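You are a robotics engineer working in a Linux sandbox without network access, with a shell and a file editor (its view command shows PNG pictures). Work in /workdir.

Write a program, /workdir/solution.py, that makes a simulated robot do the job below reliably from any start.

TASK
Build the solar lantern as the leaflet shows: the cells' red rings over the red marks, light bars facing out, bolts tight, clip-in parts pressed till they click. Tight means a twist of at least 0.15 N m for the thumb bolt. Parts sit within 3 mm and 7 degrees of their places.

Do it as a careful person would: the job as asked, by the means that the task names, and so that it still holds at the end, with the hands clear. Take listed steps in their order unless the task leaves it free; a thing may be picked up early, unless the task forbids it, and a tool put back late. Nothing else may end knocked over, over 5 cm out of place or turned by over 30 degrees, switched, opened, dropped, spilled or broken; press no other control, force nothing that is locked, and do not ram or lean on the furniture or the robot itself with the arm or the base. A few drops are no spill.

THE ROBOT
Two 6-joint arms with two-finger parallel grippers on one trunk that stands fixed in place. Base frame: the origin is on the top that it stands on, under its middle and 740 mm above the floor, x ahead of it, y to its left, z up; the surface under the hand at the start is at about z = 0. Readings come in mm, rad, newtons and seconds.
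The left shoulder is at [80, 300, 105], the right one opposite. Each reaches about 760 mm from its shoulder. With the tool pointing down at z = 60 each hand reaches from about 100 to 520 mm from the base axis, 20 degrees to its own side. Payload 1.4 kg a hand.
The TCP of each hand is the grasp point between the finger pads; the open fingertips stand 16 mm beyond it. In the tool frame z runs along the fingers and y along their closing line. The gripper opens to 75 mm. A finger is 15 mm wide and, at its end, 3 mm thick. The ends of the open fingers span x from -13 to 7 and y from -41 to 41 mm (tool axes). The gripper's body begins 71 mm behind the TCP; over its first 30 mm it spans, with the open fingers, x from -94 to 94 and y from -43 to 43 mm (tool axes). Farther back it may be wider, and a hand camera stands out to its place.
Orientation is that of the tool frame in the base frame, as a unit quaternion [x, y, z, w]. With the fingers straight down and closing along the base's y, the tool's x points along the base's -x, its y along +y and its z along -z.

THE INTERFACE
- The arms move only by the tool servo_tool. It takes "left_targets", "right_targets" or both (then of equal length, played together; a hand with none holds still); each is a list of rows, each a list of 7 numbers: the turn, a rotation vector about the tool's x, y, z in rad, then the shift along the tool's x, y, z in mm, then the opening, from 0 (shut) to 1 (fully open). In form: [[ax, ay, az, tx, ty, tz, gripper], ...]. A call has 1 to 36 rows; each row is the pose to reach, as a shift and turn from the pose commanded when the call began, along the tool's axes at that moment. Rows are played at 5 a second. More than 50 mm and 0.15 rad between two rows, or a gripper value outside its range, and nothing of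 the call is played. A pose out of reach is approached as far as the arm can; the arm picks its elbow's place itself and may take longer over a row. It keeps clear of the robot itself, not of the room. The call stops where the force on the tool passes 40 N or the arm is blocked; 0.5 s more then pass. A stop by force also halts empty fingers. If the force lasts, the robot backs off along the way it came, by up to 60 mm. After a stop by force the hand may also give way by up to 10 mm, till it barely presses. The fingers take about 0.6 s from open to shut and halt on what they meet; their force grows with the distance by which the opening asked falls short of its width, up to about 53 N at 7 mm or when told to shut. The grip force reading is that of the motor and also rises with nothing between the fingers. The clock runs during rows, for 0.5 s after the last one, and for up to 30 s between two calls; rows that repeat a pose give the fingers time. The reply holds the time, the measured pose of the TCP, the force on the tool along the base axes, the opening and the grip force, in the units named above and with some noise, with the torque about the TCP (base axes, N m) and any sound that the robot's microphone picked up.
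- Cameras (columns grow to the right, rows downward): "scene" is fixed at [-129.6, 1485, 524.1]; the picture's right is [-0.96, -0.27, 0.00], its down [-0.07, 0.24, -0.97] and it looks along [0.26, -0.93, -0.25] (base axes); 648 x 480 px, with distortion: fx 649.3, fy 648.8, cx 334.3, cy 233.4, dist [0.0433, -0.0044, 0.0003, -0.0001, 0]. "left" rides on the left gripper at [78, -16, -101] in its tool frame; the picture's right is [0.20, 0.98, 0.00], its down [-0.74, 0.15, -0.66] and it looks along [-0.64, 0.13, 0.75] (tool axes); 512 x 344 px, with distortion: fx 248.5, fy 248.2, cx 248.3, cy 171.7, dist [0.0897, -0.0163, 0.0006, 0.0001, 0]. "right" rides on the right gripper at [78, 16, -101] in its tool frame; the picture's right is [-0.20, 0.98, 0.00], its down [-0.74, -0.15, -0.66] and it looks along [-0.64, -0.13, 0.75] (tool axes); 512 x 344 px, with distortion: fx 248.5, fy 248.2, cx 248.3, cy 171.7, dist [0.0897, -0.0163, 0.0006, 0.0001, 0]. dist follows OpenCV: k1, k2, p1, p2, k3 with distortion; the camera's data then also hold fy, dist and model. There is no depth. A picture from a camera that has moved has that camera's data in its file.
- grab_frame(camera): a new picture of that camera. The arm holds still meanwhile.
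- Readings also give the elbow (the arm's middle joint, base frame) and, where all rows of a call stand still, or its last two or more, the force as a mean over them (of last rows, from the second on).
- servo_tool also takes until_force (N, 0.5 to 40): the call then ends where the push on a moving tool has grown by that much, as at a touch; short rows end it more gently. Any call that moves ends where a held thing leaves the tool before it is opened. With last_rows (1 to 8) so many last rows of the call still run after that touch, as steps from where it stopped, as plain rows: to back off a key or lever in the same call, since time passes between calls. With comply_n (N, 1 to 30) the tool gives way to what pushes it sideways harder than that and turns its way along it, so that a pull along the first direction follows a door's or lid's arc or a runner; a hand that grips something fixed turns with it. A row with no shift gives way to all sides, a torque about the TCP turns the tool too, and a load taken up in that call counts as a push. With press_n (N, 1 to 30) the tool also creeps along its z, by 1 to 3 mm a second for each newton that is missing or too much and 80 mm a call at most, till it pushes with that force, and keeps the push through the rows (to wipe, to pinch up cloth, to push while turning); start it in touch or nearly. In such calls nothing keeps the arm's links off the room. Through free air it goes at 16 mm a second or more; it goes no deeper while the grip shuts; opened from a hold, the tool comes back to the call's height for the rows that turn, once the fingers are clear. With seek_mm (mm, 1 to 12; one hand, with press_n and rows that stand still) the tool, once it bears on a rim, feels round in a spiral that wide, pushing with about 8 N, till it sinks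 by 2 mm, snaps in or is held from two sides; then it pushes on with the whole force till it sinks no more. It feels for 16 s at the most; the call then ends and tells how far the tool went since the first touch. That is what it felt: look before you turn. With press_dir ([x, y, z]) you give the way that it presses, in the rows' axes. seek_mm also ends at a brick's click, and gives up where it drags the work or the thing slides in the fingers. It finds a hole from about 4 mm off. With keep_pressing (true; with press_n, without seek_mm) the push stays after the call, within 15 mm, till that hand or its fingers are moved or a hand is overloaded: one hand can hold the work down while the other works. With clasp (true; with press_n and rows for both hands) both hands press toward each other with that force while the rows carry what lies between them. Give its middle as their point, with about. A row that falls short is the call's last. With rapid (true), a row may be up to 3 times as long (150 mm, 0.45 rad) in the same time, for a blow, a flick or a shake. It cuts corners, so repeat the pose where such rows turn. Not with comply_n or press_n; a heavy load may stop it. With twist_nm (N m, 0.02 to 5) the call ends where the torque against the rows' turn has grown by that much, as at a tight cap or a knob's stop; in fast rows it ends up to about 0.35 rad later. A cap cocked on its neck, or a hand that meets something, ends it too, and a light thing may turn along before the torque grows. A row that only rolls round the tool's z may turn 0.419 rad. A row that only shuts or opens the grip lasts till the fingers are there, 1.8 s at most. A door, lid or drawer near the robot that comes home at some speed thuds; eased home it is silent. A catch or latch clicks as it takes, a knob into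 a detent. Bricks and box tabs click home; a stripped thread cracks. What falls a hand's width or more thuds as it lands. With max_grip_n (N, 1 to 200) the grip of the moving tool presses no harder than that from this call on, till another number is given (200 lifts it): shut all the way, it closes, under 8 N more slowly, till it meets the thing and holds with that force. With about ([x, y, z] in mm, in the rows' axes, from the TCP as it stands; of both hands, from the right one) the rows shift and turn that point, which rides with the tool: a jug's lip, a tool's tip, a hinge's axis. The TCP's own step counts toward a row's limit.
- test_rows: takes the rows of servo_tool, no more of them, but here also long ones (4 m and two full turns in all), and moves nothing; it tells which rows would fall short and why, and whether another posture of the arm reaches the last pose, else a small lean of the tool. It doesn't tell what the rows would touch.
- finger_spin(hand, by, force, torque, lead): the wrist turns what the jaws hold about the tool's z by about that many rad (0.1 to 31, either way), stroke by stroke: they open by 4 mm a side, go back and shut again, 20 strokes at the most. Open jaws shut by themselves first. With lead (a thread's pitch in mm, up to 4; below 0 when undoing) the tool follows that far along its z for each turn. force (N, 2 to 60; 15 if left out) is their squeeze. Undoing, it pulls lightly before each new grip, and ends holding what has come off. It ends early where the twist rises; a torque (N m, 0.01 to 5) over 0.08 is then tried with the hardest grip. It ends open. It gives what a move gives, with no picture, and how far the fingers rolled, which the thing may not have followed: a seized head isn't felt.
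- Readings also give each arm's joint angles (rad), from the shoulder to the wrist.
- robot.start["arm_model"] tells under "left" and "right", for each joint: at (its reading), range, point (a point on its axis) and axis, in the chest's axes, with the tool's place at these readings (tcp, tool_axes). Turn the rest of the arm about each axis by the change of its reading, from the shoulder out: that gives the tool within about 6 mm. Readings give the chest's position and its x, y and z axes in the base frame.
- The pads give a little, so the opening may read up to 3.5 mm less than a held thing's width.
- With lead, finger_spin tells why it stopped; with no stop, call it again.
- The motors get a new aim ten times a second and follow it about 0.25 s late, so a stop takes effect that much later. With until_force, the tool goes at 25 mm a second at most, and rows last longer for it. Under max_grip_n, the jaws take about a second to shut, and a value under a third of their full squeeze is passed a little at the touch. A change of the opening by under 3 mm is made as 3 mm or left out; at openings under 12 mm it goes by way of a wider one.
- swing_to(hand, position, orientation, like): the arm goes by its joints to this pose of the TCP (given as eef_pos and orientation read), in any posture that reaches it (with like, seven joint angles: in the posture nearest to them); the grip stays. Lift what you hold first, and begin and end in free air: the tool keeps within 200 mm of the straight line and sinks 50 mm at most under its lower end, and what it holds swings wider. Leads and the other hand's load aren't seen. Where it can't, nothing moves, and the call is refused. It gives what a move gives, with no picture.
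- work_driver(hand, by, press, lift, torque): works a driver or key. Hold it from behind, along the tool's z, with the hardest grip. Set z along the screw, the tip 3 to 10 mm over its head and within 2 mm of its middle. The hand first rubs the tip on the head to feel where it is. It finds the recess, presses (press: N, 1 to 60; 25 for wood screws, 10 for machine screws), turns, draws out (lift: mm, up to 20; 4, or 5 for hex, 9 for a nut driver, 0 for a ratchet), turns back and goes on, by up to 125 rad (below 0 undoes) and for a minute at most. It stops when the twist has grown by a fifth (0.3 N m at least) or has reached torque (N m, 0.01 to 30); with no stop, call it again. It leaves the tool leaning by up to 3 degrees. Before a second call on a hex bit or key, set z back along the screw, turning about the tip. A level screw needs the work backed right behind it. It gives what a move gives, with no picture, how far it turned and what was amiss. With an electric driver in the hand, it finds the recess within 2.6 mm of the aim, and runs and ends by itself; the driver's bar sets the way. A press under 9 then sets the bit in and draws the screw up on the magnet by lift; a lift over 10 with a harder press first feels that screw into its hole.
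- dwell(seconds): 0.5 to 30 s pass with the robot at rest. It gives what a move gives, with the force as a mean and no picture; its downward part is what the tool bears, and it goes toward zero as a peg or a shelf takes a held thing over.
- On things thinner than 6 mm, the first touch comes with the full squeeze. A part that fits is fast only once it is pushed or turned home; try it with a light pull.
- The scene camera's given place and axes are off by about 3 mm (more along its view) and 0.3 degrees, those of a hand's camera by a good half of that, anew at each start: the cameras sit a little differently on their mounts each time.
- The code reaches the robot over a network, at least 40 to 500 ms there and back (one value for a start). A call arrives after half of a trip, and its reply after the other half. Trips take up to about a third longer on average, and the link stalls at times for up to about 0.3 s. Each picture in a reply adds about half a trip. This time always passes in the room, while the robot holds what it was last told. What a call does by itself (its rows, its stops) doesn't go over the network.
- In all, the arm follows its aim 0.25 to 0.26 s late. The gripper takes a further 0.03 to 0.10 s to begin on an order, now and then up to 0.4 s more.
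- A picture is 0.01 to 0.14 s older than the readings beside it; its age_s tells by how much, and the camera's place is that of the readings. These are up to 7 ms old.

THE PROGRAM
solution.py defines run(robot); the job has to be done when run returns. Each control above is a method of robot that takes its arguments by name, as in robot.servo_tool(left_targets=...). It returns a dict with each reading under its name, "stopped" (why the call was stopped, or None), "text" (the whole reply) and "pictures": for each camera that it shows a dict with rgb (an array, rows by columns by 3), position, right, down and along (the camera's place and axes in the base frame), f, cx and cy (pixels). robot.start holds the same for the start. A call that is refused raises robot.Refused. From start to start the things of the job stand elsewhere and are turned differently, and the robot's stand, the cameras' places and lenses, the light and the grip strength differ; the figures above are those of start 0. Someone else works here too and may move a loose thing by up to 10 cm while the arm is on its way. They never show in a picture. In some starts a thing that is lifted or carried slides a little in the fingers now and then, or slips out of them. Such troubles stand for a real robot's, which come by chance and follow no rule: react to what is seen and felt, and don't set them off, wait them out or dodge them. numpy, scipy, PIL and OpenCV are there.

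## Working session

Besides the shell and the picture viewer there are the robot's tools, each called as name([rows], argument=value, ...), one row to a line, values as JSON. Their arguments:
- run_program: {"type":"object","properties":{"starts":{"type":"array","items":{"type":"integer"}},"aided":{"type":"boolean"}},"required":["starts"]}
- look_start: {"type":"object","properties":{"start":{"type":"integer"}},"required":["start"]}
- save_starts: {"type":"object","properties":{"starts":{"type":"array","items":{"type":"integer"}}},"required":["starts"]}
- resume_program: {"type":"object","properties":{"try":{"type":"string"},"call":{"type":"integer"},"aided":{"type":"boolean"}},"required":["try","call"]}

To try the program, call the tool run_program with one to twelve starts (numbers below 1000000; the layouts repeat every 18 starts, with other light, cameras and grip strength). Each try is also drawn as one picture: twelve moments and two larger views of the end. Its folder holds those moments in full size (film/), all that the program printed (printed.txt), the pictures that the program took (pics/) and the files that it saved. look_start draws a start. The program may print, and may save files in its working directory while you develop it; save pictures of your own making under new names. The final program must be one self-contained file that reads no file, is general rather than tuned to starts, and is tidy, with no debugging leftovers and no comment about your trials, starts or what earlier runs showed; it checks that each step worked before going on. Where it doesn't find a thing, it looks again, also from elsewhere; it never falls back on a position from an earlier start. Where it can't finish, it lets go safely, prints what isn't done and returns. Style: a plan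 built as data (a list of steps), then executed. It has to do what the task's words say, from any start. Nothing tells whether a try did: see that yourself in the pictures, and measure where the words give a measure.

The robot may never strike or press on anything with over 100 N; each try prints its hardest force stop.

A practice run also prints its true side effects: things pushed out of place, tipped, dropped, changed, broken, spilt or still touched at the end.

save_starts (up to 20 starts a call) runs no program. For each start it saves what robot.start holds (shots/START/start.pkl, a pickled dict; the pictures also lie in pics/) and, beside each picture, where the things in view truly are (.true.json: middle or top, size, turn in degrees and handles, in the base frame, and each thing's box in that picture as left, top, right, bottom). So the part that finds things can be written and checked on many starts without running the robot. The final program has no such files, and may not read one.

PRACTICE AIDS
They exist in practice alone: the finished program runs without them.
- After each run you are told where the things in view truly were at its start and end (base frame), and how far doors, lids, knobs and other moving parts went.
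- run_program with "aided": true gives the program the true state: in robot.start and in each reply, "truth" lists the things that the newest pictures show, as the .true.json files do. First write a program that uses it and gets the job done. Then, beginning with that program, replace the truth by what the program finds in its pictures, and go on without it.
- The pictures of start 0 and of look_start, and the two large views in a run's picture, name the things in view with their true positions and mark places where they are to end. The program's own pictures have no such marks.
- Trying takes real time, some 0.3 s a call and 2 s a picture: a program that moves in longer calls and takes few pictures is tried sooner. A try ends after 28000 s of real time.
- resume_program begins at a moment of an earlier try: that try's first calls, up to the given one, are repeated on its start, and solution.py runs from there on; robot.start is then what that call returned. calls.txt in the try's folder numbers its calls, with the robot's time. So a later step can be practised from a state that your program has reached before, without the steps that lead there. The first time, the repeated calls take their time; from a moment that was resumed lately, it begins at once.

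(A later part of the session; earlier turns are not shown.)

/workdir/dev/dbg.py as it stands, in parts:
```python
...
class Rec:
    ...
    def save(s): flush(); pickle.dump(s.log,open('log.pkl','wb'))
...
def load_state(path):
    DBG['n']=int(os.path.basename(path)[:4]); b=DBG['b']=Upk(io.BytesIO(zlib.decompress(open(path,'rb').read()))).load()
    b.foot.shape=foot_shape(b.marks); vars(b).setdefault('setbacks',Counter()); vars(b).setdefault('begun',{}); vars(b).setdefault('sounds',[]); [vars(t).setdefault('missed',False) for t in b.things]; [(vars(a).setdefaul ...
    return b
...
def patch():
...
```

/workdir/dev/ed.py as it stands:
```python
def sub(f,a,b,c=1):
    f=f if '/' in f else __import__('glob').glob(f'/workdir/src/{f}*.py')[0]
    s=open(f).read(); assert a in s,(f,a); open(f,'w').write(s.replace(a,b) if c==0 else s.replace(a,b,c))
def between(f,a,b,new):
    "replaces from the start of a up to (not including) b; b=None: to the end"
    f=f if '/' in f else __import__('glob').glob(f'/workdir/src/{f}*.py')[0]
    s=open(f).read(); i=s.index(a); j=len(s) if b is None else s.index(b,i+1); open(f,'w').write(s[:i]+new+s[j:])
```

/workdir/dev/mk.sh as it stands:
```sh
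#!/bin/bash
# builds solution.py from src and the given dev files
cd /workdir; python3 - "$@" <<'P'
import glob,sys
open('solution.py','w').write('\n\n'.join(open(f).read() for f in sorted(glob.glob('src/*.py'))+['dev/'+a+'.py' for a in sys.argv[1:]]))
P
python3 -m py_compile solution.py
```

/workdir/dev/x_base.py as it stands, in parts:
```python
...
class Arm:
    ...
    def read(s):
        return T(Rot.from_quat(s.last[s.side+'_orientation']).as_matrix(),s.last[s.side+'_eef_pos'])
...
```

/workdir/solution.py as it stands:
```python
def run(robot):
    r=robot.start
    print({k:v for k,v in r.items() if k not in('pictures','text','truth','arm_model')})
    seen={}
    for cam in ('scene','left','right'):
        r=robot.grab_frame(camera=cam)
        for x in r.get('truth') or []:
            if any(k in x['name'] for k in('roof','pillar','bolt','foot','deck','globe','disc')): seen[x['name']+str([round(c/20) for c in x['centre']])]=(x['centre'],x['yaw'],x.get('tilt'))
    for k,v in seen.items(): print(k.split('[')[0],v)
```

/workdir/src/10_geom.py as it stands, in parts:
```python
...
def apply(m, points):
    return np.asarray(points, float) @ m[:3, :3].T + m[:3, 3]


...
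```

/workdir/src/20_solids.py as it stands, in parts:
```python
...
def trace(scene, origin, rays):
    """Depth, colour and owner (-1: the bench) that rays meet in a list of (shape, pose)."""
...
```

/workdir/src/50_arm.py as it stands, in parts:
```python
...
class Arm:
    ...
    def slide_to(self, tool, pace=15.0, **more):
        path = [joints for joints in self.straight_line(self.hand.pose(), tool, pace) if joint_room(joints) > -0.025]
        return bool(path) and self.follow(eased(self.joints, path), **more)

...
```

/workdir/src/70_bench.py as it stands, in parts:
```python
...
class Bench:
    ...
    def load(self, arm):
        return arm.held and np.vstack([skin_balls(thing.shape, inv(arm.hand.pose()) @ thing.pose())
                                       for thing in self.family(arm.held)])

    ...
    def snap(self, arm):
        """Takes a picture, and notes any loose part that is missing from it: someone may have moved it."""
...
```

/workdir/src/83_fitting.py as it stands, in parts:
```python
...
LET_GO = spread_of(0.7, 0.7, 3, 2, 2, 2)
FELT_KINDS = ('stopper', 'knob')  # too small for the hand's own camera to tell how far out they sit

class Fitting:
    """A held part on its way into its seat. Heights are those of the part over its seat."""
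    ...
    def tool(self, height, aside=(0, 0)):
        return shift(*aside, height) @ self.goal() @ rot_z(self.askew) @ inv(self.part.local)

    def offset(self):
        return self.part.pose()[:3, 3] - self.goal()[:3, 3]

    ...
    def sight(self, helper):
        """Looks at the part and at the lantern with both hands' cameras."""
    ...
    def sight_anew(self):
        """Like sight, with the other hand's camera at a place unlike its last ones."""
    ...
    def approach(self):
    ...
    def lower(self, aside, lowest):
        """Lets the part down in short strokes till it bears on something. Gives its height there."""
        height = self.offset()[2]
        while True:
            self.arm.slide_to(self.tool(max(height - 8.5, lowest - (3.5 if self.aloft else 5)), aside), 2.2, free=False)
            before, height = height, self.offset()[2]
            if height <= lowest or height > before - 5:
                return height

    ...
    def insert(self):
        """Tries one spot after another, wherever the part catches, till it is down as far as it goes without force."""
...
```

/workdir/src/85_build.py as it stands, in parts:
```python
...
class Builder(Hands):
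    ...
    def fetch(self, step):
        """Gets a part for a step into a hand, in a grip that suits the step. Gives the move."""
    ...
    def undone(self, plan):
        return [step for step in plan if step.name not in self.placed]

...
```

```bash
cd /workdir; cat src/70_bench.py
```

```text
# ---------------------------------------------------------------- looking about and getting about

SURVEY = {  # swivel, radius and roll of each hand for the first look at the bench
    'left': [(45, 230, -50), (15, 290, 0), (30, 290, 50), (15, 230, 50), (-30, 170, -50), (-60, 230, 50), (-45, 290, 100)],
    'right': [(-30, 170, -50), (0, 230, -100), (15, 170, -50), (45, 290, -100), (15, 290, 0), (30, 230, 50), (-15, 170, 100)],
}
LOOSE_KINDS = ('deck', 'foot', 'roof', 'tray', 'pillar rack', 'bar rack', 'handle', 'disc', 'globe', 'core', 'stopper', 'knob')
IN_SEAT, ASKEW = spread_of(0.5, 0.5, 0.4, 0.7, 0.7, 1), spread_of(2, 2, 2, 3, 3, 3)
HALF_TURN = rot_z(180)


class Trouble(Exception):
    """The job cannot go on."""


class Bench:
    """The robot with all that it knows of the bench."""

    def __init__(self, robot):
        self.robot, self.belief, self.clutter = robot, Belief(), Clutter()
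        self.sounds = []  # a clip snaps as it takes, and pops as it lets go
        left, right = self.arms = [Arm(robot, self.belief, self.sounds, side) for side in SURVEY]
        left.other, right.other = right, left
        self.things = [Thing(self.belief, kind) for kind in LOOSE_KINDS]
        for holder in [self.one(kind) for kind in SEATS]:
            for kind, seat in SEATS[holder.kind]:
                self.things.append(Thing(self.belief, kind))
                self.things[-1].put(holder, seat, IN_SEAT)
                self.things[-1].homes = [(holder, seat)]
        for kind, seat in SPARE_SEATS.items():
            self.one(kind).homes = [(self.one('tray'), seat)]
        self.eyes = Eyes(self.belief, self.things)
        self.hazards, self.marks = [], []

    def one(self, kind):
        return next(thing for thing in self.things if thing.kind == kind)

    def family(self, thing):
        """A thing and all that it carries."""
        return [thing] + [each for other in self.things if other.parent is thing for each in self.family(other)]

    def lose(self, thing):
        for each in self.family(thing):
            each.known = False
        thing.lose()

    def room(self, *without):
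        room = Room(self.clutter, [(thing.shape, thing.pose()) for thing in self.things
                                   if thing.known and thing not in without])
        room.hazards = self.hazards
        return room

    def load(self, arm):
        return arm.held and np.vstack([skin_balls(thing.shape, inv(arm.hand.pose()) @ thing.pose())
                                       for thing in self.family(arm.held)])

    @staticmethod
    def rest_posture(arm, swivel=25):
        return posture(arm, -swivel * arm.sign, 210, 200, 20, 0)

    def go(self, arm, joints, opening, thorough):
        """Takes an arm to some joint readings round all that is known. None tells that there is no way."""
        room = self.room(*self.family(arm.held) if arm.held else ())
        widest = arm.width if arm.held else max(opening, arm.opening)
        route = Router(room, arm, joints, widest, self.load(arm)).find(thorough) if np.isfinite(joints).all() else None
        if route is None:
            return None
        if arm.adrift:
            arm.anchor()
        return arm.follow(arm.joint_line(route), opening) and norm((arm.joints - joints) * SWEEP) < 15

    def park(self, arm, swivel=25):
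        rest = self.rest_posture(arm, swivel)
        return norm(arm.joints - rest) > 0.1 and self.go(arm, rest, arm.opening, True) is not None

    def travel(self, arm, joints, opening=None, thorough=True):
        """Like go, but a free hand that is in the way makes room. Tells whether the arm got there."""
        opening = arm.opening if opening is None else opening
        for count in range(3):
            arrived = self.go(arm, joints, opening, thorough and count > 0)
            if arrived:
                return True
            made_room = not arm.other.held and self.park(arm.other, 60 if count else 25)
            if arrived is None and not made_room and (count or not thorough):
                break
        return False

    def snap(self, arm):
        """Takes a picture, and notes any loose part that is missing from it: someone may have moved it."""
        reply = self.robot.grab_frame(camera=arm.side)
        for each in self.arms:
            each.settle()
        view = View(arm, reply['pictures'][arm.side])
        for thing in self.things:
            if thing.known and not thing.parent and thing.kind not in ('foot', *SEATS):
                thing.missed |= view.lacks(thing)
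        return view

    def view_of(self, arm, points, **wishes):
        """Takes a free hand's camera to where it sees some points. Gives the picture, or None."""
        for count, joints in enumerate(itertools.islice(viewpoints(self.room(), arm, points, **wishes), 6)):
            if self.travel(arm, joints, 0, thorough=count == 3):
                return self.snap(arm)
        return None

    def nearest_view(self, points, **wishes):
        """Like view_of, with the nearest free hand that can do it. Gives a list of one picture or none."""
        for arm in sorted(self.arms, key=lambda arm: norm(arm.base[:3, 3] - points.mean(0))):
            view = not arm.held and self.view_of(arm, points, **wishes)
            if view:
                return [view]
        return []

    def look_over(self):
        """Pictures of the whole bench, before anything is known of it."""
        views = []
        for arm in self.arms:
            arm.anchor()
            arm.follow(arm.joint_line([arm.joints, posture(arm, arm.sign * arm.joints[0] / DEG, 240, 200, 15, 0)]), 0)
        for arm in self.arms:
            for swivel, radius, roll in SURVEY[arm.side]:
                arm.follow(arm.joint_line([arm.joints, posture(arm, swivel, radius, 200, 15, roll)]))
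                views.append(self.snap(arm))
            arm.follow(arm.joint_line([arm.joints, self.rest_posture(arm)]))
        return views

    def survey(self):
        views = self.look_over()
        for arm in self.arms:
            self.eyes.gauge(arm, np.mean([view.picture.rgb for view in views if view.arm is arm], 0), 0, (16, 12, 8, 5, 3))
            self.eyes.gauge(arm, self.robot.start['pictures'][arm.side]['rgb'], self.robot.start[arm.side + '_gripper_width'],
                            (8, 6, 4, 3))
        for kind in LOOSE_KINDS:
            self.find(views, self.one(kind), anyhow=False)
        for view in views:
            self.clutter.note(view, self.things)
        for thing in self.things:
            if thing.known:
                self.examine(thing, views)

    def looks_of(self, thing):
        """A lantern shows its topmost plate, and a holder that has been half emptied shows its own grey."""
        family = self.family(thing)
        plates = [each for each in family[1:] if each.looks.paint == 'green']
        if plates:
            spot = apply(inv(thing.pose()) @ plates[-1].pose(), plates[-1].looks.spot)
            return thing.looks._replace(paint='green', spot=spot, area=5000)
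        if len(family) <= len(SEATS.get(thing.kind, ())):
            return thing.looks._replace(paint='grey', spot=thing.shape.high * EZ, area=3.5 * thing.shape.high[:2].prod())
        return thing.looks

    def find(self, views, thing, anyhow):
        """Looks in some pictures for a thing with all that it carries, lying as usual or anyhow."""
        for holder, seat in thing.homes:
            if holder.known:
                before = self.belief.save()
                thing.put(holder, seat, IN_SEAT)
                thing.known = True
                scores = [self.eyes.observe(view, thing, shaken=ASKEW) or 0 for view in self.eyes.best_views(views, thing, 3)]
                if scores and np.mean(scores) > 0.5:
                    return True
                self.belief.restore(before)
        family, own = self.family(thing), (thing.shape, thing.looks)
        thing.looks = self.looks_of(thing)
        thing.shape = Shape(*[solid.moved(inv(thing.pose()) @ each.pose()) for each in family for solid in each.shape.solids],
                            bevel=thing.shape.bevel)
        for each in family:
            each.known = False
        found = self.eyes.find(views, thing, thing.looks.rests[:None if anyhow else 1], anyhow and len(family) == 1)
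        thing.shape, thing.looks = own
        for each in family:
            each.known = found
        return found

    def search_views(self, near):
        """Pictures of one patch of the bench after another, wherever a lost thing is then the likeliest to be."""
        spots = np.array(list(itertools.product(*[range(low, high, 30) for low, high in BENCH_AREA.T], [22.0])))
        ranges = cdist(spots, [arm.base[:3, 3] for arm in self.arms]).min(1)
        odds = 0.02 * (ranges > 65) * np.exp(-(ranges / 480) ** 4)
        if near is None:
            odds *= np.where(self.clutter.is_bare(spots), 0.2, 1)
        else:
            odds += 1 / (1 + (norm(spots[:, :2] - near[:2]) / 80) ** 2) ** 2
        apart, eyes = cdist(spots, spots), []
        for count in range(24):
            patch = np.flatnonzero(apart[np.argmax(np.exp(-(apart / 90) ** 2) @ odds)] < 125)
            points = spots[self.eyes.dice.choice(patch, 24, p=odds[patch] / odds[patch].sum())]
            odds[patch] *= 0.7
            for view in self.nearest_view(points, span=min(230 + 25 * count, 290), pitch=58, unlike=eyes[-2:]):
                eyes.append(view.camera()[:3, 3])
                odds[view.shows(spots, self.room().scene, 20) & (norm(spots - eyes[-1]) < 430)] *= 0.25
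                yield view

    def locate(self, thing):
        """Looks for a thing from one place after another, and keeps off the places where it may stand."""
        if thing.last_seen is not None:
            height = max((each.pose()[2, 3] - thing.pose()[2, 3] + each.shape.high[2]) for each in self.family(thing))
            self.hazards = [(Shape(rod('dark', 200 + 2 * thing.shape.reach, 0, height)), shift(*thing.last_seen[:2]))]
        views = []
        for view in self.search_views(thing.last_seen):
            views.append(view)
            if not self.find(views[-3:], thing, anyhow=True):
                continue
            points = apply(thing.pose(), spread_over(thing.shape.skin, 30))
            views += self.nearest_view(points, span=210, pitch=48, unlike=[view.camera()[:3, 3]])
            if self.find(views[-3:], thing, anyhow=True):
                for each in self.family(thing):
                    self.clutter.excuse(each)
                self.examine(thing, views)
                break
        self.hazards = []
        return thing.known

    def examine(self, thing, views):
        """Reads the details of a thing. The stopper shows how it lies only from near and from its end."""
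        if thing.kind == 'stopper' and not thing.parent:
            views = views + self.nearest_view(apply(thing.pose(), thing.shape.skin), span=160, facing=thing.pose()[:3, 1])
        if views:
            self.read_details(views, thing)

    def read_details(self, views, thing):
        """Settles which way round a thing lies, and where the foot has its red marks. Tells whether it was mistaken."""
        if thing.kind == 'stopper' and not thing.parent:
            return self.eyes.reconsider(views, thing, [rot_y(roll) for roll in (90, 180, 270)])
        if thing.kind == 'deck':
            thing.lead += sum(self.eyes.port_lead(view, thing) for view in self.eyes.best_views(views, thing, 3))
        if thing.kind in ('cell', 'bar'):
            turned, lead = self.eyes.prefer(views, thing, [(thing.shape, UPRIGHT), (thing.shape, HALF_TURN)])
            thing.lead += -lead if turned else lead
        if thing.lead < -0.02:
            thing.turn_about(HALF_TURN)
            thing.lead *= -1
            return True
        if thing.kind == 'foot' and len(self.family(thing)) == 1:
            self.marks = []
            for y in CELL_YS:
                places = [(CELL_X + way * MARK_OFFSET, y) for way in (1, -1)]
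                self.marks.append(places[self.eyes.prefer(views, thing, [(foot_shape([xy]), UPRIGHT) for xy in places])[0]])
            thing.shape = foot_shape(self.marks)
        return False
```

```bash
cd /workdir; python3 - <<'P'
import glob,re
for d in sorted(glob.glob('runs/03[4-7]_*')+glob.glob('runs/041_*')):
    try: L=open(d+'/dbg.txt').read().split('\n')
    except: continue
    step=None; out={}
    for l in L:
        if m:=re.search('STATE before (.*) t=',l): step=m[1]
        if step and step.startswith('thumb bolt'):
            o=out.setdefault(step[-1],[])
            if m:=re.search(r' take bolt (\w+) .*\| lean (\d+) x\S+ o\S+ c\S+ true',l): o.append(f'{m[1][0]}{m[2]}°')
            if m:=re.search(r'insert doubt (\S+)',l): o.append('d'+m[1])
            if m:=re.search(r'peck .* -> \[(.*?)\]',l): v=m[1].split(); o.append(f'({v[0]},{v[1]}:{v[2]})')
            if 'felt' in l: o.append('F')
            if 'SETBACK' in l: o.append('S')
    print(d[5:8],d[-2:],' | '.join(' '.join(v) for v in out.values()))
P
```

```text
034 47 
035 38 d0.66 (0.6,5.9:123.) (-2.3,4.:123.2) (0.2,-0.:123.2) (1.3,0.2:0.1) | d0.67 (1.9,5.1:123.2) (0.6,2.2:123.6) (-1.5,1.2:123.1) (0.,-2.1:0.6)
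035 41 d0.59 (2.6,0.1:1.) | d0.64 (0.2,1.7:-0.)
035 43 r36° d0.53 (1.,1.7:-0.) | r42° d0.78 (-1.8,3.7:-0.)
035 44 d0.72 (1.3,3.:0.2) | d0.64 (-1.7,4.4:120.1) (-2.2,3.7:120.4) (2.4,0.9:-1.)
035 45 
035 46 d0.51 (-2.4,3.6:122.3) (0.2,1.3:122.4) (0.1,1.6:122.6) (-2.6,3.3:121.5) (-0.6,-0.8:121.7) (2.,2.8:121.8) (-3.4,4.1:121.5) S S d1.01 (-1.3,1.3:72.1) (-1.7,0.5:31.3) (0.5,2.1:17.8) (-1.5,-0.1:-1.1) | S d0.61 (-0.7,0.3:0.7)
035 48 d0.68 (1.1,1.2:0.8) | d0.65 (0.3,-0.:1.6)
035 49 d0.99 (2.5,2.9:121.8) (4.2,0.9:121.9) (3.,0.2:121.8) (-2.8,-0.3:2.2) | d0.52 (-1.1,1.3:-0.7)
036 51 d0.58 (0.2,2.5:0.7) | d0.70 (0.3,1.3:120.) (1.7,0.9:1.5)
036 52 d0.65 (-1.6,2.9:121.1) (-2.8,2.4:121.2) (-1.,1.8:121.5) (2.3,-1.1:0.5) | d1.03 (0.7,-0.:-0.8)
036 54 d0.65 (-1.1,5.:122.1) (-2.1,2.7:122.1) (0.9,0.7:122.3) (-1.7,5.5:122.8) (-1.2,1.6:122.7) (2.2,-0.1:123.) (-2.9,2.2:122.8) (0.7,-1.:122.3) (0.8,-2.3:-0.4) | d0.64 (-0.9,-0.7:1.2)
036 57 d0.55 (1.8,-0.7:0.6) | d0.59 (0.8,0.5:0.2)
036 58 d0.52 (-5.2,8.1:120.4) (0.8,0.8:-0.4) | d0.62 (2.7,3.:1.7)
036 63 d0.65 (0.3,2.7:0.1) | d3.63 (0.2,0.1:1.6)
036 65 d0.58 (-0.5,2.2:3.1) (-0.9,3.9:3.2) (-0.9,3.3:3.4) (-0.3,1.3:1.4) | d0.63 (1.5,3.5:-0.5)
036 67 d0.78 (3.2,5.2:121.5) (3.6,3.4:121.6) (3.4,4.2:121.8) (-1.,3.4:0.1) | d0.65 (1.2,3.5:121.5) (-0.7,-0.4:1.4)
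037 55 d0.64 (0.3,-0.5:85.5) (0.1,0.:59.9) (1.7,-1.1:52.4) (1.2,-0.8:0.7) | d1.07 (1.1,0.4:1.7)
037 56 d0.65 (-1.6,3.3:120.8) (-0.8,2.8:120.6) (0.1,1.6:120.2) (0.,4.8:120.9) (-0.4,1.:120.9) (2.3,-1.8:1.9) | d1.04 (-0.1,-0.1:-0.3)
037 59 d0.57 (-1.2,0.6:5.) (-0.9,0.8:4.8) (-0.9,0.5:4.7) (0.3,0.3:3.) (-0.6,-0.1:2.8) (-0.5,0.:2.9) (-0.,0.6:3.) (-0.4,0.9:3.1) (-0.7,1.:3.) (-1.2,0.7:2.9) (-0.5,1.3:3.2) (-1.,1.3:2.9) (-0.5,1.3:2.8) (-0.1,1.4:3.) (-0.6,1.1:2.7) S d0.54 (0.3,0.8:3.8) (0.9,1.6:3.6) (0.6,1.3:3.7) (-0.3,1.4:2.5) (-0.8,1.1:2.8) (-0.3,1.3:2.5) | d0.61 (-0.1,2.:2.)
037 60 d0.56 (0.6,1.5:0.5) | S d0.64 (3.3,6.:119.5) (1.2,0.3:120.2) (0.9,0.2:120.5) (1.4,0.9:-0.6)
037 61 d0.66 (0.7,1.2:2.) | d0.68 (-0.6,2.5:119.8) (-4.9,4.8:119.) (-0.8,0.1:119.9) (0.8,-0.9:-1.2)
037 62 d0.92 (1.2,-0.:1.3) | d0.52 (-2.3,4.6:120.6) (-1.6,4.:120.6) (-1.1,4.1:120.5) (-1.9,3.7:121.1) (-1.5,2.8:121.) (2.1,2.1:121.2) (-0.9,1.7:121.1) (1.3,2.:121.1) (2.9,-0.1:-0.7)
037 64 d0.61 (0.5,2.1:5.) (0.2,3.9:0.7) | d0.60 (1.7,-2.:-0.1)
037 66 d0.65 (0.8,1.:1.) | d0.58 (0.3,4.9:120.8) (-1.1,2.3:120.8) (3.2,2.1:-0.2)
037 68 d0.55 (1.1,1.4:0.5) | d0.66 (2.3,0.7:0.)
037 71 S S d0.63 (1.,-0.2:-0.8) | d0.84 (1.5,6.2:0.4)
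041 69 d0.76 (-3.4,3.2:120.8) (-2.7,4.4:120.6) (1.,0.7:120.5) (-2.9,4.8:121.1) (1.7,1.3:17.3) (2.1,1.9:1.5) | d0.78 (0.,-0.:-0.3)
041 70 d0.60 (0.6,1.7:1.6) | S d0.63 (-1.8,0.9:121.7) (-1.9,4.4:122.) (3.2,0.5:2.4)
041 72 d0.75 (1.5,3.1:-0.2) | d0.63 (0.1,-0.6:1.5)
041 75 d0.61 (2.,-0.5:1.3) | d0.56 (-1.2,5.4:121.) (-1.4,3.1:120.8) (2.7,-2.:-0.5)
041 76 d0.53 (-1.4,7.9:121.2) (-1.5,2.9:121.3) (-2.4,0.9:121.2) (1.1,1.1:-0.1) | d0.69 (0.4,-1.:1.7)
041 81 d0.65 (0.5,0.7:-0.6) | S r60° d2.59 (-0.5,0.1:1.7)
041 82 d0.44 (-2.3,1.6:120.8) (-2.4,1.9:120.9) (1.3,0.9:120.9) (0.9,1.1:0.5) | d0.52 (2.7,0.:-0.3)
041 83 d0.67 (-0.1,0.4:1.1) | d0.44 (1.9,0.6:-0.7)
041 85 d0.63 (-2.6,-1.8:0.) | d0.66 (-2.4,-0.1:-0.9)
041 89 S d0.52 (2.,-0.2:0.9) | d0.94 (1.,0.1:1.)
```

```bash
cd /workdir; cat src/50_arm.py; cat src/75_hands.py
```

```text
# ---------------------------------------------------------------- driving an arm

FULL_OPENING = 75.0
DOWN = rot_y(180)
REAL_JOINTS = [0, 1, 3, 4, 5, 6]
STIFFNESS = np.array([80, 80, 80, 10, 10, 10]) * 1000.0  # N mm per rad
FRICTION_LAG = np.array([0.39, 0.55, 0.42, 0.35, 0.4, 0.3]) * DEG
PLAY = np.array([0.14, 0, 0, 0, 0, 0]) * DEG  # the arm's weight holds the other joints at one end of theirs
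WANDER = spread_of(0.7, 0.7, 0.7, 0.17, 0.17, 0.17)


class Setback(Exception):
    """Something went wrong that another try may put right."""


def camera_pose(data):
    left, _, right = np.linalg.svd(np.column_stack([data['right'], data['down'], data['along']]))
    return pose(left @ right, data['position'])


class Arm:
    """One arm. Its joints are springs with friction, so the aim is led past the place that is wanted."""

    def __init__(self, robot, belief, sounds, side):
        self.robot, self.sounds, self.side, self.sign = robot, sounds, side, -1 if side == 'left' else 1
        model = robot.start['arm_model'][side]
        self.base = shift(*model['point'][0][:2])
        self.joints = self.motors = self.aim = np.array(model['at'])[REAL_JOINTS]
        self.lens = Lens(robot.start['pictures'][side])
        self.stand = Frame(belief, None, self.base, spread_of(10, 10, 4, 0.4, 0.4, 0.01))
        self.linkage = Linkage(belief, self.stand, self.sign)
        self.hand = Frame(belief, self.linkage, np.eye(4), WANDER)
        mount = inv(self.read_pose(self.joints)) @ camera_pose(robot.start['pictures'][side])
        self.camera = Frame(belief, self.hand, mount, spread_of(1.5, 1.5, 2.6, 0.15, 0.15, 0.15))
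        self.linkage.set(self.joints)
        self.lag = np.array([FRICTION_LAG, -FRICTION_LAG])
        self.opening = self.width = self.held_width = FULL_OPENING
        self.adrift = True
        self.held = self.other = self.move = self.hold = None
        self.force = np.zeros(3)
        self.chances, self.stopped, self.leant = 0, '', False

    def read_pose(self, joints):
        """The tool's pose as the robot itself reckons it."""
        return self.base @ link_poses(self.sign, joints)[-1]

    def links_at(self, joints):
        return [self.stand.local @ link for link in link_poses(self.sign, joints + self.linkage.bend(joints))]

    def pose_at(self, joints):
        return self.links_at(joints)[-1] @ self.hand.local

    def link_balls(self, joints):
        links = self.links_at(joints)
        return np.concatenate([carried(links[link], [ball]) for link, *ball in LINK_BALLS], -2)

    def balls(self, joints, opening):
        return np.concatenate([self.link_balls(joints), carried(self.pose_at(joints), hand_balls(self.sign, opening))], -2)

    def joints_for(self, tools):
        true = solve_joints(self.sign, inv(self.stand.local) @ tools @ inv(self.hand.local))
        return true - self.linkage.bend(true - self.linkage.errors[:6])

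    def settle(self, joints=None):
        """Tells the belief where the arm is; the farther it went, the less is known of its local error."""
        joints = self.joints if joints is None else joints
        if joints is self.linkage.settled is self.linkage.joints:
            return
        share = np.exp(-0.5 * (norm(joints - self.linkage.settled) / 0.5) ** 2)
        self.hand.local = step_of(share * twist_of(self.hand.local))
        self.hand.fade(share)
        self.hand.loosen((1 - share ** 2) * WANDER)
        self.linkage.settled = joints
        self.linkage.set(joints)

    def trail(self, aims, motors):
        """The motors went by some aims to these angles. Where one turned back, its joint stood still across its play."""
        path = [self.motors]
        for aim in aims:
            path.append(np.clip(path[-1], aim - self.lag[0] + PLAY, aim - self.lag[1] - PLAY))
        travel = np.cumsum(np.abs(np.diff(path, axis=0, prepend=path[:1])), 0) + 1e-9
        for angles in path + (motors - path[-1]) * travel / travel[-1]:
            self.joints = np.clip(self.joints, angles - PLAY, angles + PLAY)
        self.motors = motors
        self.linkage.set(self.joints)

    def take_reading(self, reply, aims=()):
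        angles = np.array(reply[self.side + '_joint angles'])[REAL_JOINTS]
        told = pose(Rotation.from_quat(reply[self.side + '_orientation']).as_matrix(), reply[self.side + '_eef_pos'])
        weight = 1 / np.array([0.06, 0.06, 0.06, 0.0006, 0.0006, 0.0006])
        screws = joint_screws(self.sign, angles) * weight[:, None]
        miss = twist_of(inv(self.read_pose(angles)) @ told) * weight
        self.trail(aims, angles + np.linalg.solve(screws.T @ screws + np.eye(6) / 0.0003 ** 2, screws.T @ miss))
        self.width = reply[self.side + '_gripper_width']
        self.force = np.array(reply.get(self.side + '_mean force') or reply[self.side + '_contact_force'])

    def order(self, control, aims=(), **arguments):
        """Makes a call that moves this arm."""
        reply = getattr(self.robot, control)(**arguments)
        for arm in (self, self.other):
            if arm.side + '_joint angles' in reply:
                arm.take_reading(reply, aims if arm is self and not reply['stopped'] else ())
        self.sounds.extend(re.findall('snap|pop', ' '.join(re.findall('heard:.*', reply['text']))))
        self.stopped, self.leant = reply['stopped'] or '', self.leant or 'leant on' in reply['text']
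        if self.stopped:
            for arm in (self, self.other):
                arm.aim, arm.adrift = arm.motors, True
        elif 'out of reach' in reply['text'] and control == 'servo_tool':
            self.aim, self.adrift = self.motors, True
            self.anchor()
        if self.held and (self.width < max(self.held_width - 4, 0.4 * self.held_width) or 'left the tool' in reply['text']):
            self.give_up()
        return reply

    def give_up(self):
        """What has slipped out and come to rest may still stand between the fingers."""
        part, self.held = self.held, None
        part.lose()
        self.grip(0)
        if self.width > 0.8:
            self.grip(self.width + 16)
            self.slide_to(self.hand.pose() @ shift(z=-self.move.back), 10)
        raise Setback(f'the {part.kind} slipped out of the fingers')

    def play(self, aims, opening=None, **options):
        """Commands the joints through these aims, five a second. Tells whether all were played."""
        self.opening = self.opening if opening is None else float(np.clip(opening, 0, FULL_OPENING))
        rows, last = [], self.aim
        for aim in aims:
            step = twist_of(inv(self.read_pose(last)) @ self.read_pose(aim))
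            count = 1 + int(max(norm(step[:3]) / 46, norm(step[3:]) / 0.14))
            rows += list(np.linspace(last, aim, count + 1)[1:])
            last = aim
        for first in range(0, len(rows), 36):
            part = np.array(rows[first:first + 36])
            steps = [twist_of(step) for step in inv(self.read_pose(self.aim)) @ self.read_pose(part)]
            targets = [[*step[3:].tolist(), *step[:3].tolist(), self.opening / FULL_OPENING] for step in steps]
            self.aim = aim = part[-1]
            self.order('servo_tool', part, **{self.side + '_targets': targets}, **options)
            if self.aim is not aim:
                return False
        return True

    def anchor(self):
        """Makes the commanded pose known again."""
        joints, tool = self.motors, self.read_pose(self.motors)
        try:
            self.order('swing_to', hand=self.side, position=tool[:3, 3].tolist(), like=np.insert(joints, 2, 0).tolist(),
                       orientation=Rotation.from_matrix(tool[:3, :3]).as_quat().tolist())
        except self.robot.Refused:
            return
        self.aim, self.adrift = joints, False

    def led(self, path):
        """The aims that make the joints follow a path in spite of their friction."""
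        aims, place, aim = [], self.joints, self.aim
        for joints in path:
            moving = np.abs(joints - place) > 0.02 * DEG
            aim = np.where(moving, joints + np.where(joints > place, *self.lag), aim)
            place = np.where(moving, joints, place)
            aims.append(aim)
        return aims

    def follow(self, path, opening=None, free=True, **options):
        """Goes through these joint readings. In free air it learns how far the joints lag."""
        travel = path[-1] - ([self.joints] + list(path))[max(0, len(path) - 4)]
        aims = self.led(path)
        done = self.play(aims + aims[-1:], opening, **options)
        if done and free and np.abs(self.aim - self.joints).max() > 1.6 * DEG:
            self.adrift = True
        elif done and free:
            rows = np.array([travel > 0.5 * DEG, travel < -0.5 * DEG])
            self.lag = self.lag + 0.5 * rows * np.clip(self.aim - self.joints - self.lag, -0.5 * DEG, 0.5 * DEG)
        return done

    def joint_line(self, corners, pace=34.0):
        """Rows along straight lines in joint space, about pace mm apart and shorter at the end."""
        path = []
        for start, end in zip(corners, corners[1:]):
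            tools = self.read_pose(np.linspace(start, end, 9))
            steps = np.array([twist_of(inv(a) @ b) for a, b in zip(tools, tools[1:])])
            length = 8 * max(norm(steps[:, :3]).max(), 300 * norm(steps[:, 3:]).max())
            path += list(np.linspace(start, end, 2 + int(length / pace))[1:])
        return eased(corners[0], path)

    def straight_line(self, start, end, pace):
        """Rows along a straight line between two tool poses."""
        step = twist_of(inv(start) @ end)
        count = 1 + int(max(norm(step[:3]), 300 * norm(step[3:])) / pace)
        return list(self.joints_for(np.array([blend(start, end, (k + 1) / count) for k in range(count)])))

    def slide_to(self, tool, pace=15.0, **more):
        path = [joints for joints in self.straight_line(self.hand.pose(), tool, pace) if joint_room(joints) > -0.025]
        return bool(path) and self.follow(eased(self.joints, path), **more)

    def home_on(self, tool, within=0.7, tries=3):
        """Creeps up to a pose in free air."""
        for _ in range(tries):
            miss = self.joints_for(tool) - self.joints
            if not norm(self.hand.pose()[:3, 3] - tool[:3, 3]) > within or not np.isfinite(miss).all():
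                break
            against = miss * (self.aim - self.joints) < 0
            across = np.where(miss > 0, *self.lag) * 0.8 - (self.aim - self.joints)
            step = miss + across * against * (np.abs(miss) > 0.06 * DEG)
            self.play([self.aim + 0.6 * step, self.aim + step])

    def give(self, joints, force, point):
        """How far the joints' springs must be wound up to push with a force at a point in the tool's frame."""
        push = force @ self.pose_at(joints)[:3, :3]
        return joint_screws(self.sign, joints).T @ np.r_[push, np.cross(point, push)] / STIFFNESS

    def grip(self, opening, force=200):
        self.play([self.aim] * 4, opening, max_grip_n=force)


def eased(start, path):
    before = ([start] + path)[-2]
    return path[:-1] + [before + share * (path[-1] - before) for share in (0.7, 1.0)]
# ---------------------------------------------------------------- taking and placing

SQUEEZE = {'globe': 20}
CREEP, SLIDE = spread_of(0.2, 0.05, 0.2, 0.1, 0.3, 0.1), spread_of(4, 0.2, 4, 0.5, 8, 0.5)
IN_GRIP = np.diag(1 / np.array([np.inf, 0.3, np.inf, 1 * DEG, np.inf, 1 * DEG]) ** 2)


class Hands(Bench):
    def root_of(self, thing):
        return self.root_of(thing.parent) if isinstance(thing.parent, Thing) else thing

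    def lift_of(self, part):
        """How far a part has to rise to be well clear of what it sits in."""
        own = self.family(part)
        around = Room(None, [(each.shape, each.pose()) for each in self.family(self.root_of(part)) if each not in own])
        heights = np.arange(0, 150, 3.0)
        gaps = around.gaps(carried(raised(part.pose(), heights), skin_balls(part.shape, UPRIGHT)))
        return 22 + heights[gaps < 2].max(initial=0)

    def pick_of(self, part):
        return Pick(self.room(*self.family(part)), part.kind, part.pose(), self.lift_of(part), part.tried)

    def check_on(self, view, part):
        """Makes sure by a picture that a loose part is where it was, unless a search has just found it at its old place."""
        root = self.root_of(part)
        root.loosen(level_doubt(root.pose(), 0.5, 0.05, 0.05, 0.5))
        below = own = self.see_lying(view, root) or 0
        if root is not part:
            own = self.eyes.observe(view, part, 0.4, 4 * IN_SEAT)
            own = (0.35 if own is None else own) + 0.12 * (below > 0.5)
        missing = root if 0 < below < 0.35 else part
        if own < 0.42 and (missing.last_seen is None or norm(missing.last_seen - missing.middle()) > 4):
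            self.lose(missing)
            raise Setback(f'the {part.kind} is not where it was')
        if part.kind != 'foot' and self.read_details([view], part):
            raise Setback(f'the {part.kind} lies the other way round')

    def take(self, part, move):
        """Grips a part, then lifts it or has the other hand let go of it."""
        arm, pick = move.arm, move.pick
        giver = arm.other if arm.other.held is part else None
        grasp = inv(part.pose()) @ pick.tool
        part.tried.append(move)
        arm.leant = False
        if not self.travel(arm, arm.joints_for(backed(pick.tool, move.back)), pick.opening):
            raise Setback(f'no way to the {part.kind}')
        if giver:
            self.eyes.observe(self.snap(arm), part, 0.38)
        else:
            self.check_on(self.snap(arm), part)
        tool, lift = part.pose() @ grasp, self.lift_of(part)
        if not (self.reach_in(part, move, tool) and self.close_on(part, move)):
            arm.slide_to(backed(tool, move.back), 10)
            part.tried += [move] * 2 * arm.leant
            if not giver and len(part.tried) % 2:
                part.loosen(4 * IN_SEAT)
                self.check_on(self.snap(arm), part)
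            elif not giver:
                self.lose(part)
            raise Setback(f'the fingers did not get hold of the {part.kind}')
        holder, seat = part.parent, part.local
        part.hang_on(arm.hand)
        part.last_seen = None
        self.align(part, arm, move.hold, grasp)
        arm.held, arm.held_width, arm.move, arm.hold, arm.chances = part, arm.width, move, inv(part.local), 2
        if giver:
            self.let_go(giver, giver.move.width + 8, giver.move.back)
            self.park(giver)
        else:
            arm.slide_to(raised(arm.hand.pose(), lift), 10)
        view = self.snap(arm)
        self.see_held(view, part)
        if isinstance(holder, Thing) and holder.kind in SEATS and self.came_along(view, holder, part.pose() @ inv(seat)):
            arm.slide_to(raised(arm.hand.pose(), -lift), 3, free=False)
            part.put(holder, seat, IN_SEAT)
            holder.loosen(level_doubt(holder.pose(), 3, 0.05, 0.05, 3))
            self.let_go(arm, pick.opening, move.back)
            raise Setback(f'the {holder.kind} came up with the {part.kind}')

    def came_along(self, view, holder, place):
        """Whether a picture shows a holder at some place in the air rather than on the bench."""
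        stays, old = self.eyes.fit(view, holder)[1], holder.local
        if stays is None or stays > 0.68:
            return False
        holder.local = place
        hangs = self.eyes.fit(view, holder, spread_of(3, 3, 6, 4, 4, 3))[1] or 0
        holder.local = old
        return hangs > max(stays + 0.1, 0.45)

    def reach_in(self, part, move, tool):
        """Takes the open fingers to a pose, and onto what a flat part lies on. Tells whether nothing was in their way."""
        arm = move.arm
        arm.slide_to(backed(tool, move.back - 6))
        arm.slide_to(backed(tool, 5), 10)
        for most in (9, 5.5):
            miss = apply(inv(backed(tool, 5)), arm.hand.pose()[:3, 3])
            if norm(np.minimum(miss, (np.inf, np.inf, 0))) > most:
                return False
            arm.home_on(backed(tool, 5), 1.0, 1)
        beneath = self.room(part) if part.kind in FACES else Room(None, [])
        if beneath.gaps(carried(tool[None], [(0, side * move.width / 2, TIP, 2.5) for side in (-1, 1)]))[0] < 0:
            tool = raised(tool, -2)
        arm.slide_to(tool, 3, free=False)
        arm.home_on(tool, 1.4, 1)
        return True

    @staticmethod
    def close_on(part, move):
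        """Shuts the fingers, and opens them again unless they halt at the part's width."""
        arm = move.arm
        arm.settle()
        arm.grip(0, SQUEEZE.get(part.kind, 200))
        if -min(4.5, 0.7 * move.width) < arm.width - move.width < 2:
            return True
        arm.grip(move.pick.opening)
        return False

    def align(self, part, arm, hold, grasp):
        """The fingers centre a part and turn its faces their way."""
        wanted = inv(hold) @ nearest_twin(part.kind, inv(hold), inv(grasp))
        to_part = adjoint(inv(part.local))
        part.loosen(to_part @ spread_of(0.8, 4, 0.8, 8, 1.5, 5) @ to_part.T)
        to_tool = adjoint(wanted)
        self.belief.learn(part, arm.hand, wanted, to_tool.T @ IN_GRIP @ to_tool)

    @staticmethod
    def grip_of(arm):
        """A hand's grasp as it is now."""
        arm.hold = inv(arm.held.local)
        return Grasps(*[np.array([value]) for value in (arm.hold, EZ, arm.move.width, arm.move.back, 0.0)])

    def plan_held(self, arm, place):
        return plan_move([arm], self.grip_of(arm), None, place)

    def hand_over(self, giver, takes, place=None):
        """Has the other hand take a held part by one of some grasps. Gives that hand's move, or None."""
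        part, taker = giver.held, giver.other
        for _, joints in meetings(self.room(part), giver, part.kind, self.grip_of(giver), takes)[:4]:
            self.park(taker)
            if not self.travel(giver, joints):
                continue
            points = apply(part.pose(), spread_over(part.shape.skin, 30))
            second = self.view_of(taker, points, pitch=20, unlike=[giver.camera.pose()[:3, 3]], facing=part.facing())
            self.see_held(self.snap(giver), part, second)
            room, balls = self.room(part), giver.balls(giver.joints, giver.move.width + 8)
            balls = np.vstack([balls, carried(giver.hand.pose(), hand_balls(giver.sign, giver.width))])
            balls[:, 3] += np.where(np.arange(len(balls)) < len(LINK_BALLS), LINKS_APART + 20, 1.5)
            room.scene.append((Balls(balls), UPRIGHT))
            pick = Pick(room, part.kind, part.pose(), 0, part.tried)
            pick.extras = pick.extras[:1]
            move = plan_move([taker], grasps_of(part.kind) if place else takes, pick, place)
            if move:
                self.take(part, move)
                return move
        return None

    def see_held(self, view, part, second=None):
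        """Follows a held part, which may have slid between the fingers; the other hand may give a second view."""
        to_part = adjoint(inv(part.local))
        part.loosen(to_part @ CREEP @ to_part.T)
        slide = to_part @ SLIDE @ to_part.T
        if (self.eyes.observe(view, part, 0.39, slide) or 0) > 0.45:
            turns = np.diag((1, 1, 1, 2, 2, 2))
            unseen = turns @ self.eyes.slack(part, view.camera(), 3, 2) @ turns
            slide = 2 * slide @ np.linalg.solve(unseen + slide, unseen)
        if second:
            self.eyes.observe(second, part, 0.38, 0.5 * slide)

    def see_lying(self, view, thing):
        """Follows a thing on the bench, which may have been nudged."""
        return self.eyes.observe(view, thing, 0.42, level_doubt(thing.pose(), 5, 0.05, 0.05, 4))

    @staticmethod
    def push(arm, force, point, rows=6):
        """Winds the arm up to press down with a force at a point in the tool's frame, then lets off."""
        start, wound = arm.aim, arm.give(arm.joints, -force * EZ, point)
        arm.play([start + wound * share for share in (*np.linspace(0, 1, rows + 1)[1:], 1, 1)])
        arm.play([arm.aim + (arm.joints - arm.aim) * share for share in (0.25, 0.48, 0.66, 0.78, 0.85)])

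    @staticmethod
    def let_go(arm, opening, back):
        arm.held = None
        arm.play([arm.aim + (arm.joints - arm.aim) * 0.7])
        arm.grip(opening)
        if arm.width < opening - 2.5:  # the fingers press on something beside them
            arm.grip(max(arm.width - 1.5, arm.held_width + 2))
        arm.slide_to(backed(arm.hand.pose(), back), 10)

    def plan_touch(self, point):
        return min((plan_poke(self.room(), arm, point) for arm in self.arms), key=lambda plan: plan[0])

    def poke(self, point, force):
        """Presses down on a point with the shut fingers' ends."""
        cost, arm, tool, tip = self.plan_touch(point)
        if cost == np.inf or not self.travel(arm, arm.joints_for(raised(tool, 14)), 0):
            return
        arm.slide_to(raised(tool, 4), 4)
        arm.home_on(raised(tool, 4), 0.7)
        arm.slide_to(raised(tool, -6), 2, free=False)
        self.push(arm, force, tip)
        arm.slide_to(raised(arm.hand.pose(), 16), 8)
```

```bash
cd /workdir; grep -n -A7 "'roof':\|'bolt':\|'pillar':" src/35_parts.py | cut -c1-200 | head -70; python3 - <<'P'
import glob,re,pickle,numpy as np
for key in '035_start46 036_start54 037_start56 037_start62 041_start69 041_start76 041_start82 036_start52 036_start67'.split():
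    d='runs/'+key
    L=open(d+'/dbg.txt').read().split('\n')
    st={m[2]:int(m[1]) for l in L[::-1] if (m:=re.match(r'(\d+) STATE before (.*) t=',l))}
    a,b=st['thumb bolt 1'],st.get('tightening thumb bolt 1',10**6)
    pk=[int(l.split()[0]) for l in L if ' peck ' in l and a<int(l.split()[0])<b]
    out=[]
    for c,n,k,r in pickle.load(open(d+'/log.pkl','rb')):
        if a<c<b and n=='grab_frame':
            T={}
            for x in r.get('truth') or []: T.setdefault(x['name'],[]).append(x)
            f=(T.get('lantern foot') or T.get('lantern deck') or [None])[0]
            if f and 'lantern roof' in T:
                o=np.array(T['lantern roof'][0]['centre'][:2])-f['centre'][:2]
                out.append(f"{c}:{np.hypot(*o):.0f}")
    print(key,pk,' '.join(out))
P
```

```text
71:    'pillar': Shape(rod('yellow', 14, 0, 88, holes=[rod('yellow', 6, -1, 90, light=0.3)])),
72:    'roof': roof_shape(),
73:    'bolt': Shape(rod('black', 22, 127.8, 140), rod('shank', 5, 0, 127.8)),
74-    'panel': Shape(Prism('navy', 66, 44, 0, 3.8)),
75-    'handle': handle_shape(),
76-    'tray': tray_shape(),
77-    'bar rack': Shape(Prism('grey', 170.4, 44, 0, 17.6, 3)),
78-    'pillar rack': Shape(Prism('grey', 192.6, 56, 0, 31.6, 3)),
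79-}
80-
--
98:    'roof': Looks('green', (0, 0, 12), 7000, 2, [UPRIGHT, OVER]),
99-    'tray': Looks('purple', (-52.3, -26.7, 18), 900, 1, [UPRIGHT]),
100-    'pillar rack': Looks('yellow', (-51, 0, 65), 750, 1, [UPRIGHT]),
101-    'bar rack': Looks('grey', (0, 0, 14), 6000, 1, [UPRIGHT]),
102-    'handle': Looks('yellow', (0, 0, 26), 2000, 2, [ON_SIDE]),
103-    'disc': Looks('grey', (0, 0, 16), 1500, 0, [UPRIGHT, OVER]),
104-    'globe': Looks('glass', (0, 0, 37), 2500, 0, [UPRIGHT, ON_END]),
105-    'core': Looks('grey', (0, 0, 28), 350, 4, [UPRIGHT, ON_END]),
--
111:    'pillar': Looks('yellow', (0, 0, 44), 1100, 0, [ON_END, UPRIGHT]),
112:    'bolt': Looks('black', (0, 0, 134), 330, 0, [rot_y(86.3)]),
113-    'panel': Looks('navy', (0, 0, 3), 2200, 2, [UPRIGHT]),
114-}
035_start46 [621, 624, 627, 633, 636, 639, 642, 676, 685, 690, 698, 744] 594:1 603:1 607:1 608:1 610:1 611:1 613:1 614:1 616:2 617:2 630:1 631:1 645:1 646:1 651:1 652:1 654:1 655:1 659:1 660:1 662:1 663:1 665:1 666:1 693:2 694:2 702:1 703:1 705:1 713:1 721:1 722:1 724:1 725:1 748:0
036_start54 [588, 591, 594, 600, 603, 606, 609, 615, 631, 671] 565:1 574:1 578:1 579:1 581:1 582:1 584:1 585:1 597:1 598:1 612:1 613:1 635:1 636:1 638:1 647:1 651:1 652:1 654:1 655:1 675:1
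037_start56 [592, 595, 597, 603, 606, 621, 668] 573:1 581:1 585:1 586:1 588:1 589:1 600:1 601:1 625:1 626:1 628:1 637:1 640:1 641:1 643:1 644:1 646:1 647:1 649:1 650:1 672:0
037_start62 [632, 660, 662, 665, 671, 674, 677, 680, 686, 704] 597:1 603:1 606:1 607:1 609:1 610:1 612:1 613:1 615:1 616:1 636:0 637:0 639:0 647:0 650:0 651:0 653:0 654:0 656:0 657:0 668:0 669:0 683:0 684:0 708:0
041_start69 [576, 579, 582, 588, 605, 610, 651] 555:1 562:1 566:1 567:1 569:1 570:1 572:1 573:1 585:1 586:1 614:0 615:0 617:0 624:0 628:0 629:0 631:0 632:0 634:0 635:0 655:0
041_start76 [581, 584, 587, 607, 647] 562:1 570:1 574:1 575:1 577:1 578:1 590:1 591:1 611:1 612:1 614:1 620:1 623:1 624:1 626:1 627:1 629:1 630:1 651:1
041_start82 [616, 618, 621, 643, 681] 592:0 600:0 604:0 605:0 607:0 608:0 610:0 611:0 613:0 614:0 624:1 625:1 647:0 648:0 650:0 659:0 662:0 663:0 665:0 666:0 685:1
036_start52 [609, 611, 614, 634, 679] 590:0 598:0 602:0 603:0 605:0 606:0 617:1 618:1 638:0 639:0 641:0 650:0 654:0 655:0 657:0 658:0 660:0 661:0 663:0 664:0 683:0
036_start67 [582, 585, 588, 608, 633, 650] 563:1 569:1 572:1 573:1 575:1 576:1 578:1 579:1 591:1 592:1 612:0 613:0 616:0 623:0 626:0 627:0 629:0 630:0 654:1
```

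```bash
cd /workdir; python3 - <<'P'
import glob,re,pickle,numpy as np
from scipy.spatial.transform import Rotation as R
first=[];rest=[];lat=[];cont=[]
for d in sorted(glob.glob('runs/03[67]_*')+glob.glob('runs/041_*')):
    L=open(d+'/dbg.txt').read().split('\n'); log={c:(n,k,r) for c,n,k,r in pickle.load(open(d+'/log.pkl','rb'))}
    step=None;start=None
    for l in L:
        if m:=re.search('STATE before (.*) t=',l): step=m[1]
        if not(step and step.startswith('thumb bolt')): continue
        if m:=re.match(r'(\d+) peck .* -> \[(.*?)\]',l):
            c=int(m[1]); h=float(m[2].split()[2]); side='left' if 'left_targets' in log[c][1] else 'right'
            def tip(c):
                while side+'_eef_pos' not in log[c][2]: c-=1
                r=log[c][2]; return np.array(r[side+'_eef_pos']),R.from_quat(r[side+'_orientation'])
            p,q=tip(c if h<100 else c-1); loc=q.inv().apply([0,0,-135])
            T=lambda c:tip(c)[0]+tip(c)[1].apply(loc)
            if h<5:
                ds=[]; k=c
                while True:
                    dd=T(k)-T(k-1)
                    if k<c-1 and dd[2]>-4.5: break
                    ds.append(dd); k-=1
                ds=ds[::-1]
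                if len(ds)>10: first.append(ds[0]); rest+=ds[1:4]
            elif h>115: cont.append(T(c)-T(c-1))
for n,a in (('first',first),('rest',rest),('contact',cont)):
    a=np.array(a); print(n,len(a),'dz',np.percentile(a[:,2],[0,5,25,50,75,95,100]).round(1),'lat',np.percentile(np.hypot(*a[:,:2].T),[25,50,75,95,100]).round(1))
P
```

```text
first 53 dz [-11.9 -10.9  -8.9  -8.5  -8.1  -7.7  -7.1] lat [1.  1.7 2.8 3.8 4. ]
rest 159 dz [-12.9 -10.8  -9.4  -8.6  -8.   -7.2  -5.9] lat [0.8 1.4 2.4 4.  6.8]
contact 52 dz [-4.3 -3.8 -3.1 -2.4 -1.8 -0.4 -0.2] lat [4.3 5.6 6.5 8.1 9.8]
```

```bash
cd /workdir; python3 - <<'P'
exec(open('dev/ed.py').read())
sub('83','''            self.arm.slide_to(self.tool(max(height - 8.5, lowest - (3.5 if self.aloft else 5)), aside), 2.2, free=False)
            before, height = height, self.offset()[2]
            if height <= lowest or height > before - 5:
''','''            stroke, least = GENTLE_STROKE if self.step.kind == 'bolt' and height > self.step.entry - 14 else STROKE
            self.arm.slide_to(self.tool(max(height - stroke, lowest - (3.5 if self.aloft else 5)), aside), 2.2, free=False)
            before, height = height, self.offset()[2]
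            if height <= lowest or height > before - least:
''')
sub('83','''FELT_KINDS =''','''# The length of a stroke down, and how much of it a free part goes at least. The loose roof sways under a bolt that is pressed on it.
STROKE, GENTLE_STROKE = (8.5, 5), (3.6, 1.6)
FELT_KINDS =''')
P
grep -n "STATE before thumb bolt 1" runs/041_start{69,76,82}/dbg.txt; grep -n "^Move\|^Option\|^Ending\|namedtuple" src/65_grasps.py
cat > dev/x_bolt.py <<'P'
def run(robot):
    global GENTLE_STROKE
    R=Rec(robot); patch()
    try:
        b=load_state(STATE); step=b.undone(PLAN)[0]
        F=Fitting(b,step,b.fetch(step)); F.approach(); arm=F.arm
        F.move=F.move._replace(place=F.move.place._replace(extra=100))
        plain=Arm.slide_to; trace=[]
        def slide(s,*a,**k):
            if k.get('free') is False and not trace: trace.append(F.offset())
            r=plain(s,*a,**k)
            if k.get('free') is False:
                trace.append(F.offset())
            return r
        Arm.slide_to=slide
        low=Fitting.lower
        def lower(s,aside,lowest):
            trace.clear(); h=low(s,aside,lowest); sway=''
            if h>105:
                T=R.grab_frame(camera=arm.other.side).get('truth') or []
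                sway=[(x['name'][-4:],x['centre'][:2],x.get('tilt')) for x in T if x['name'].split()[-1] in('roof','pillar')]
            dbg('TRACE',GENTLE_STROKE[0],np.array(aside),'IN' if h<105 else 'MISS',trace[:4],sway); return h
        Fitting.lower=lower
        for trial in range(16):
            GENTLE_STROKE=(3.6,1.6) if trial%4 else (8.5,5)
            dbg('TRIAL',trial)
            try: F.insert()
            except Setback: pass
            arm.slide_to(F.tool(step.entry+12),4)
            if trial%2: F.sight_anew()
            arm.slide_to(F.tool(step.entry+4),4); F.sight(b.snap(arm.other))
    except Exception: dbg('CRASH',traceback.format_exc()); print(traceback.format_exc()[-600:])
    finally: R.save()
P
```

```text
runs/041_start69/dbg.txt:310:553 STATE before thumb bolt 1 t=1201 cpu=203 mb=402
runs/041_start76/dbg.txt:309:560 STATE before thumb bolt 1 t=1342 cpu=218 mb=402
runs/041_start82/dbg.txt:329:590 STATE before thumb bolt 1 t=1345 cpu=232 mb=404
3:Pinch = namedtuple('Pinch', 'at axis width cost pitch', defaults=(0.0, 6))
26:Grasps = namedtuple('Grasps', 'tool at width back cost')
27:Option = namedtuple('Option', 'cost tool opening extra')
28:Move = namedtuple('Move', 'cost arm hold width back pick place')
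```

```bash
cd /workdir; dev/mk.sh dbg x_bolt; echo "STATE='/workdir/runs/041_start76/st/0560.pkl'" >> solution.py; ls runs/041_start76/st | head -40 | tr '\n' ' '
```

```text
0036.pkl 0059.pkl 0083.pkl 0110.pkl 0147.pkl 0215.pkl 0254.pkl 0282.pkl 0323.pkl 0349.pkl 0388.pkl 0417.pkl 0448.pkl 0474.pkl 0498.pkl 0528.pkl 0560.pkl 0612.pkl 0652.pkl 0764.pkl 0903.pkl 0945.pkl 0981.pkl 1014.pkl 
```

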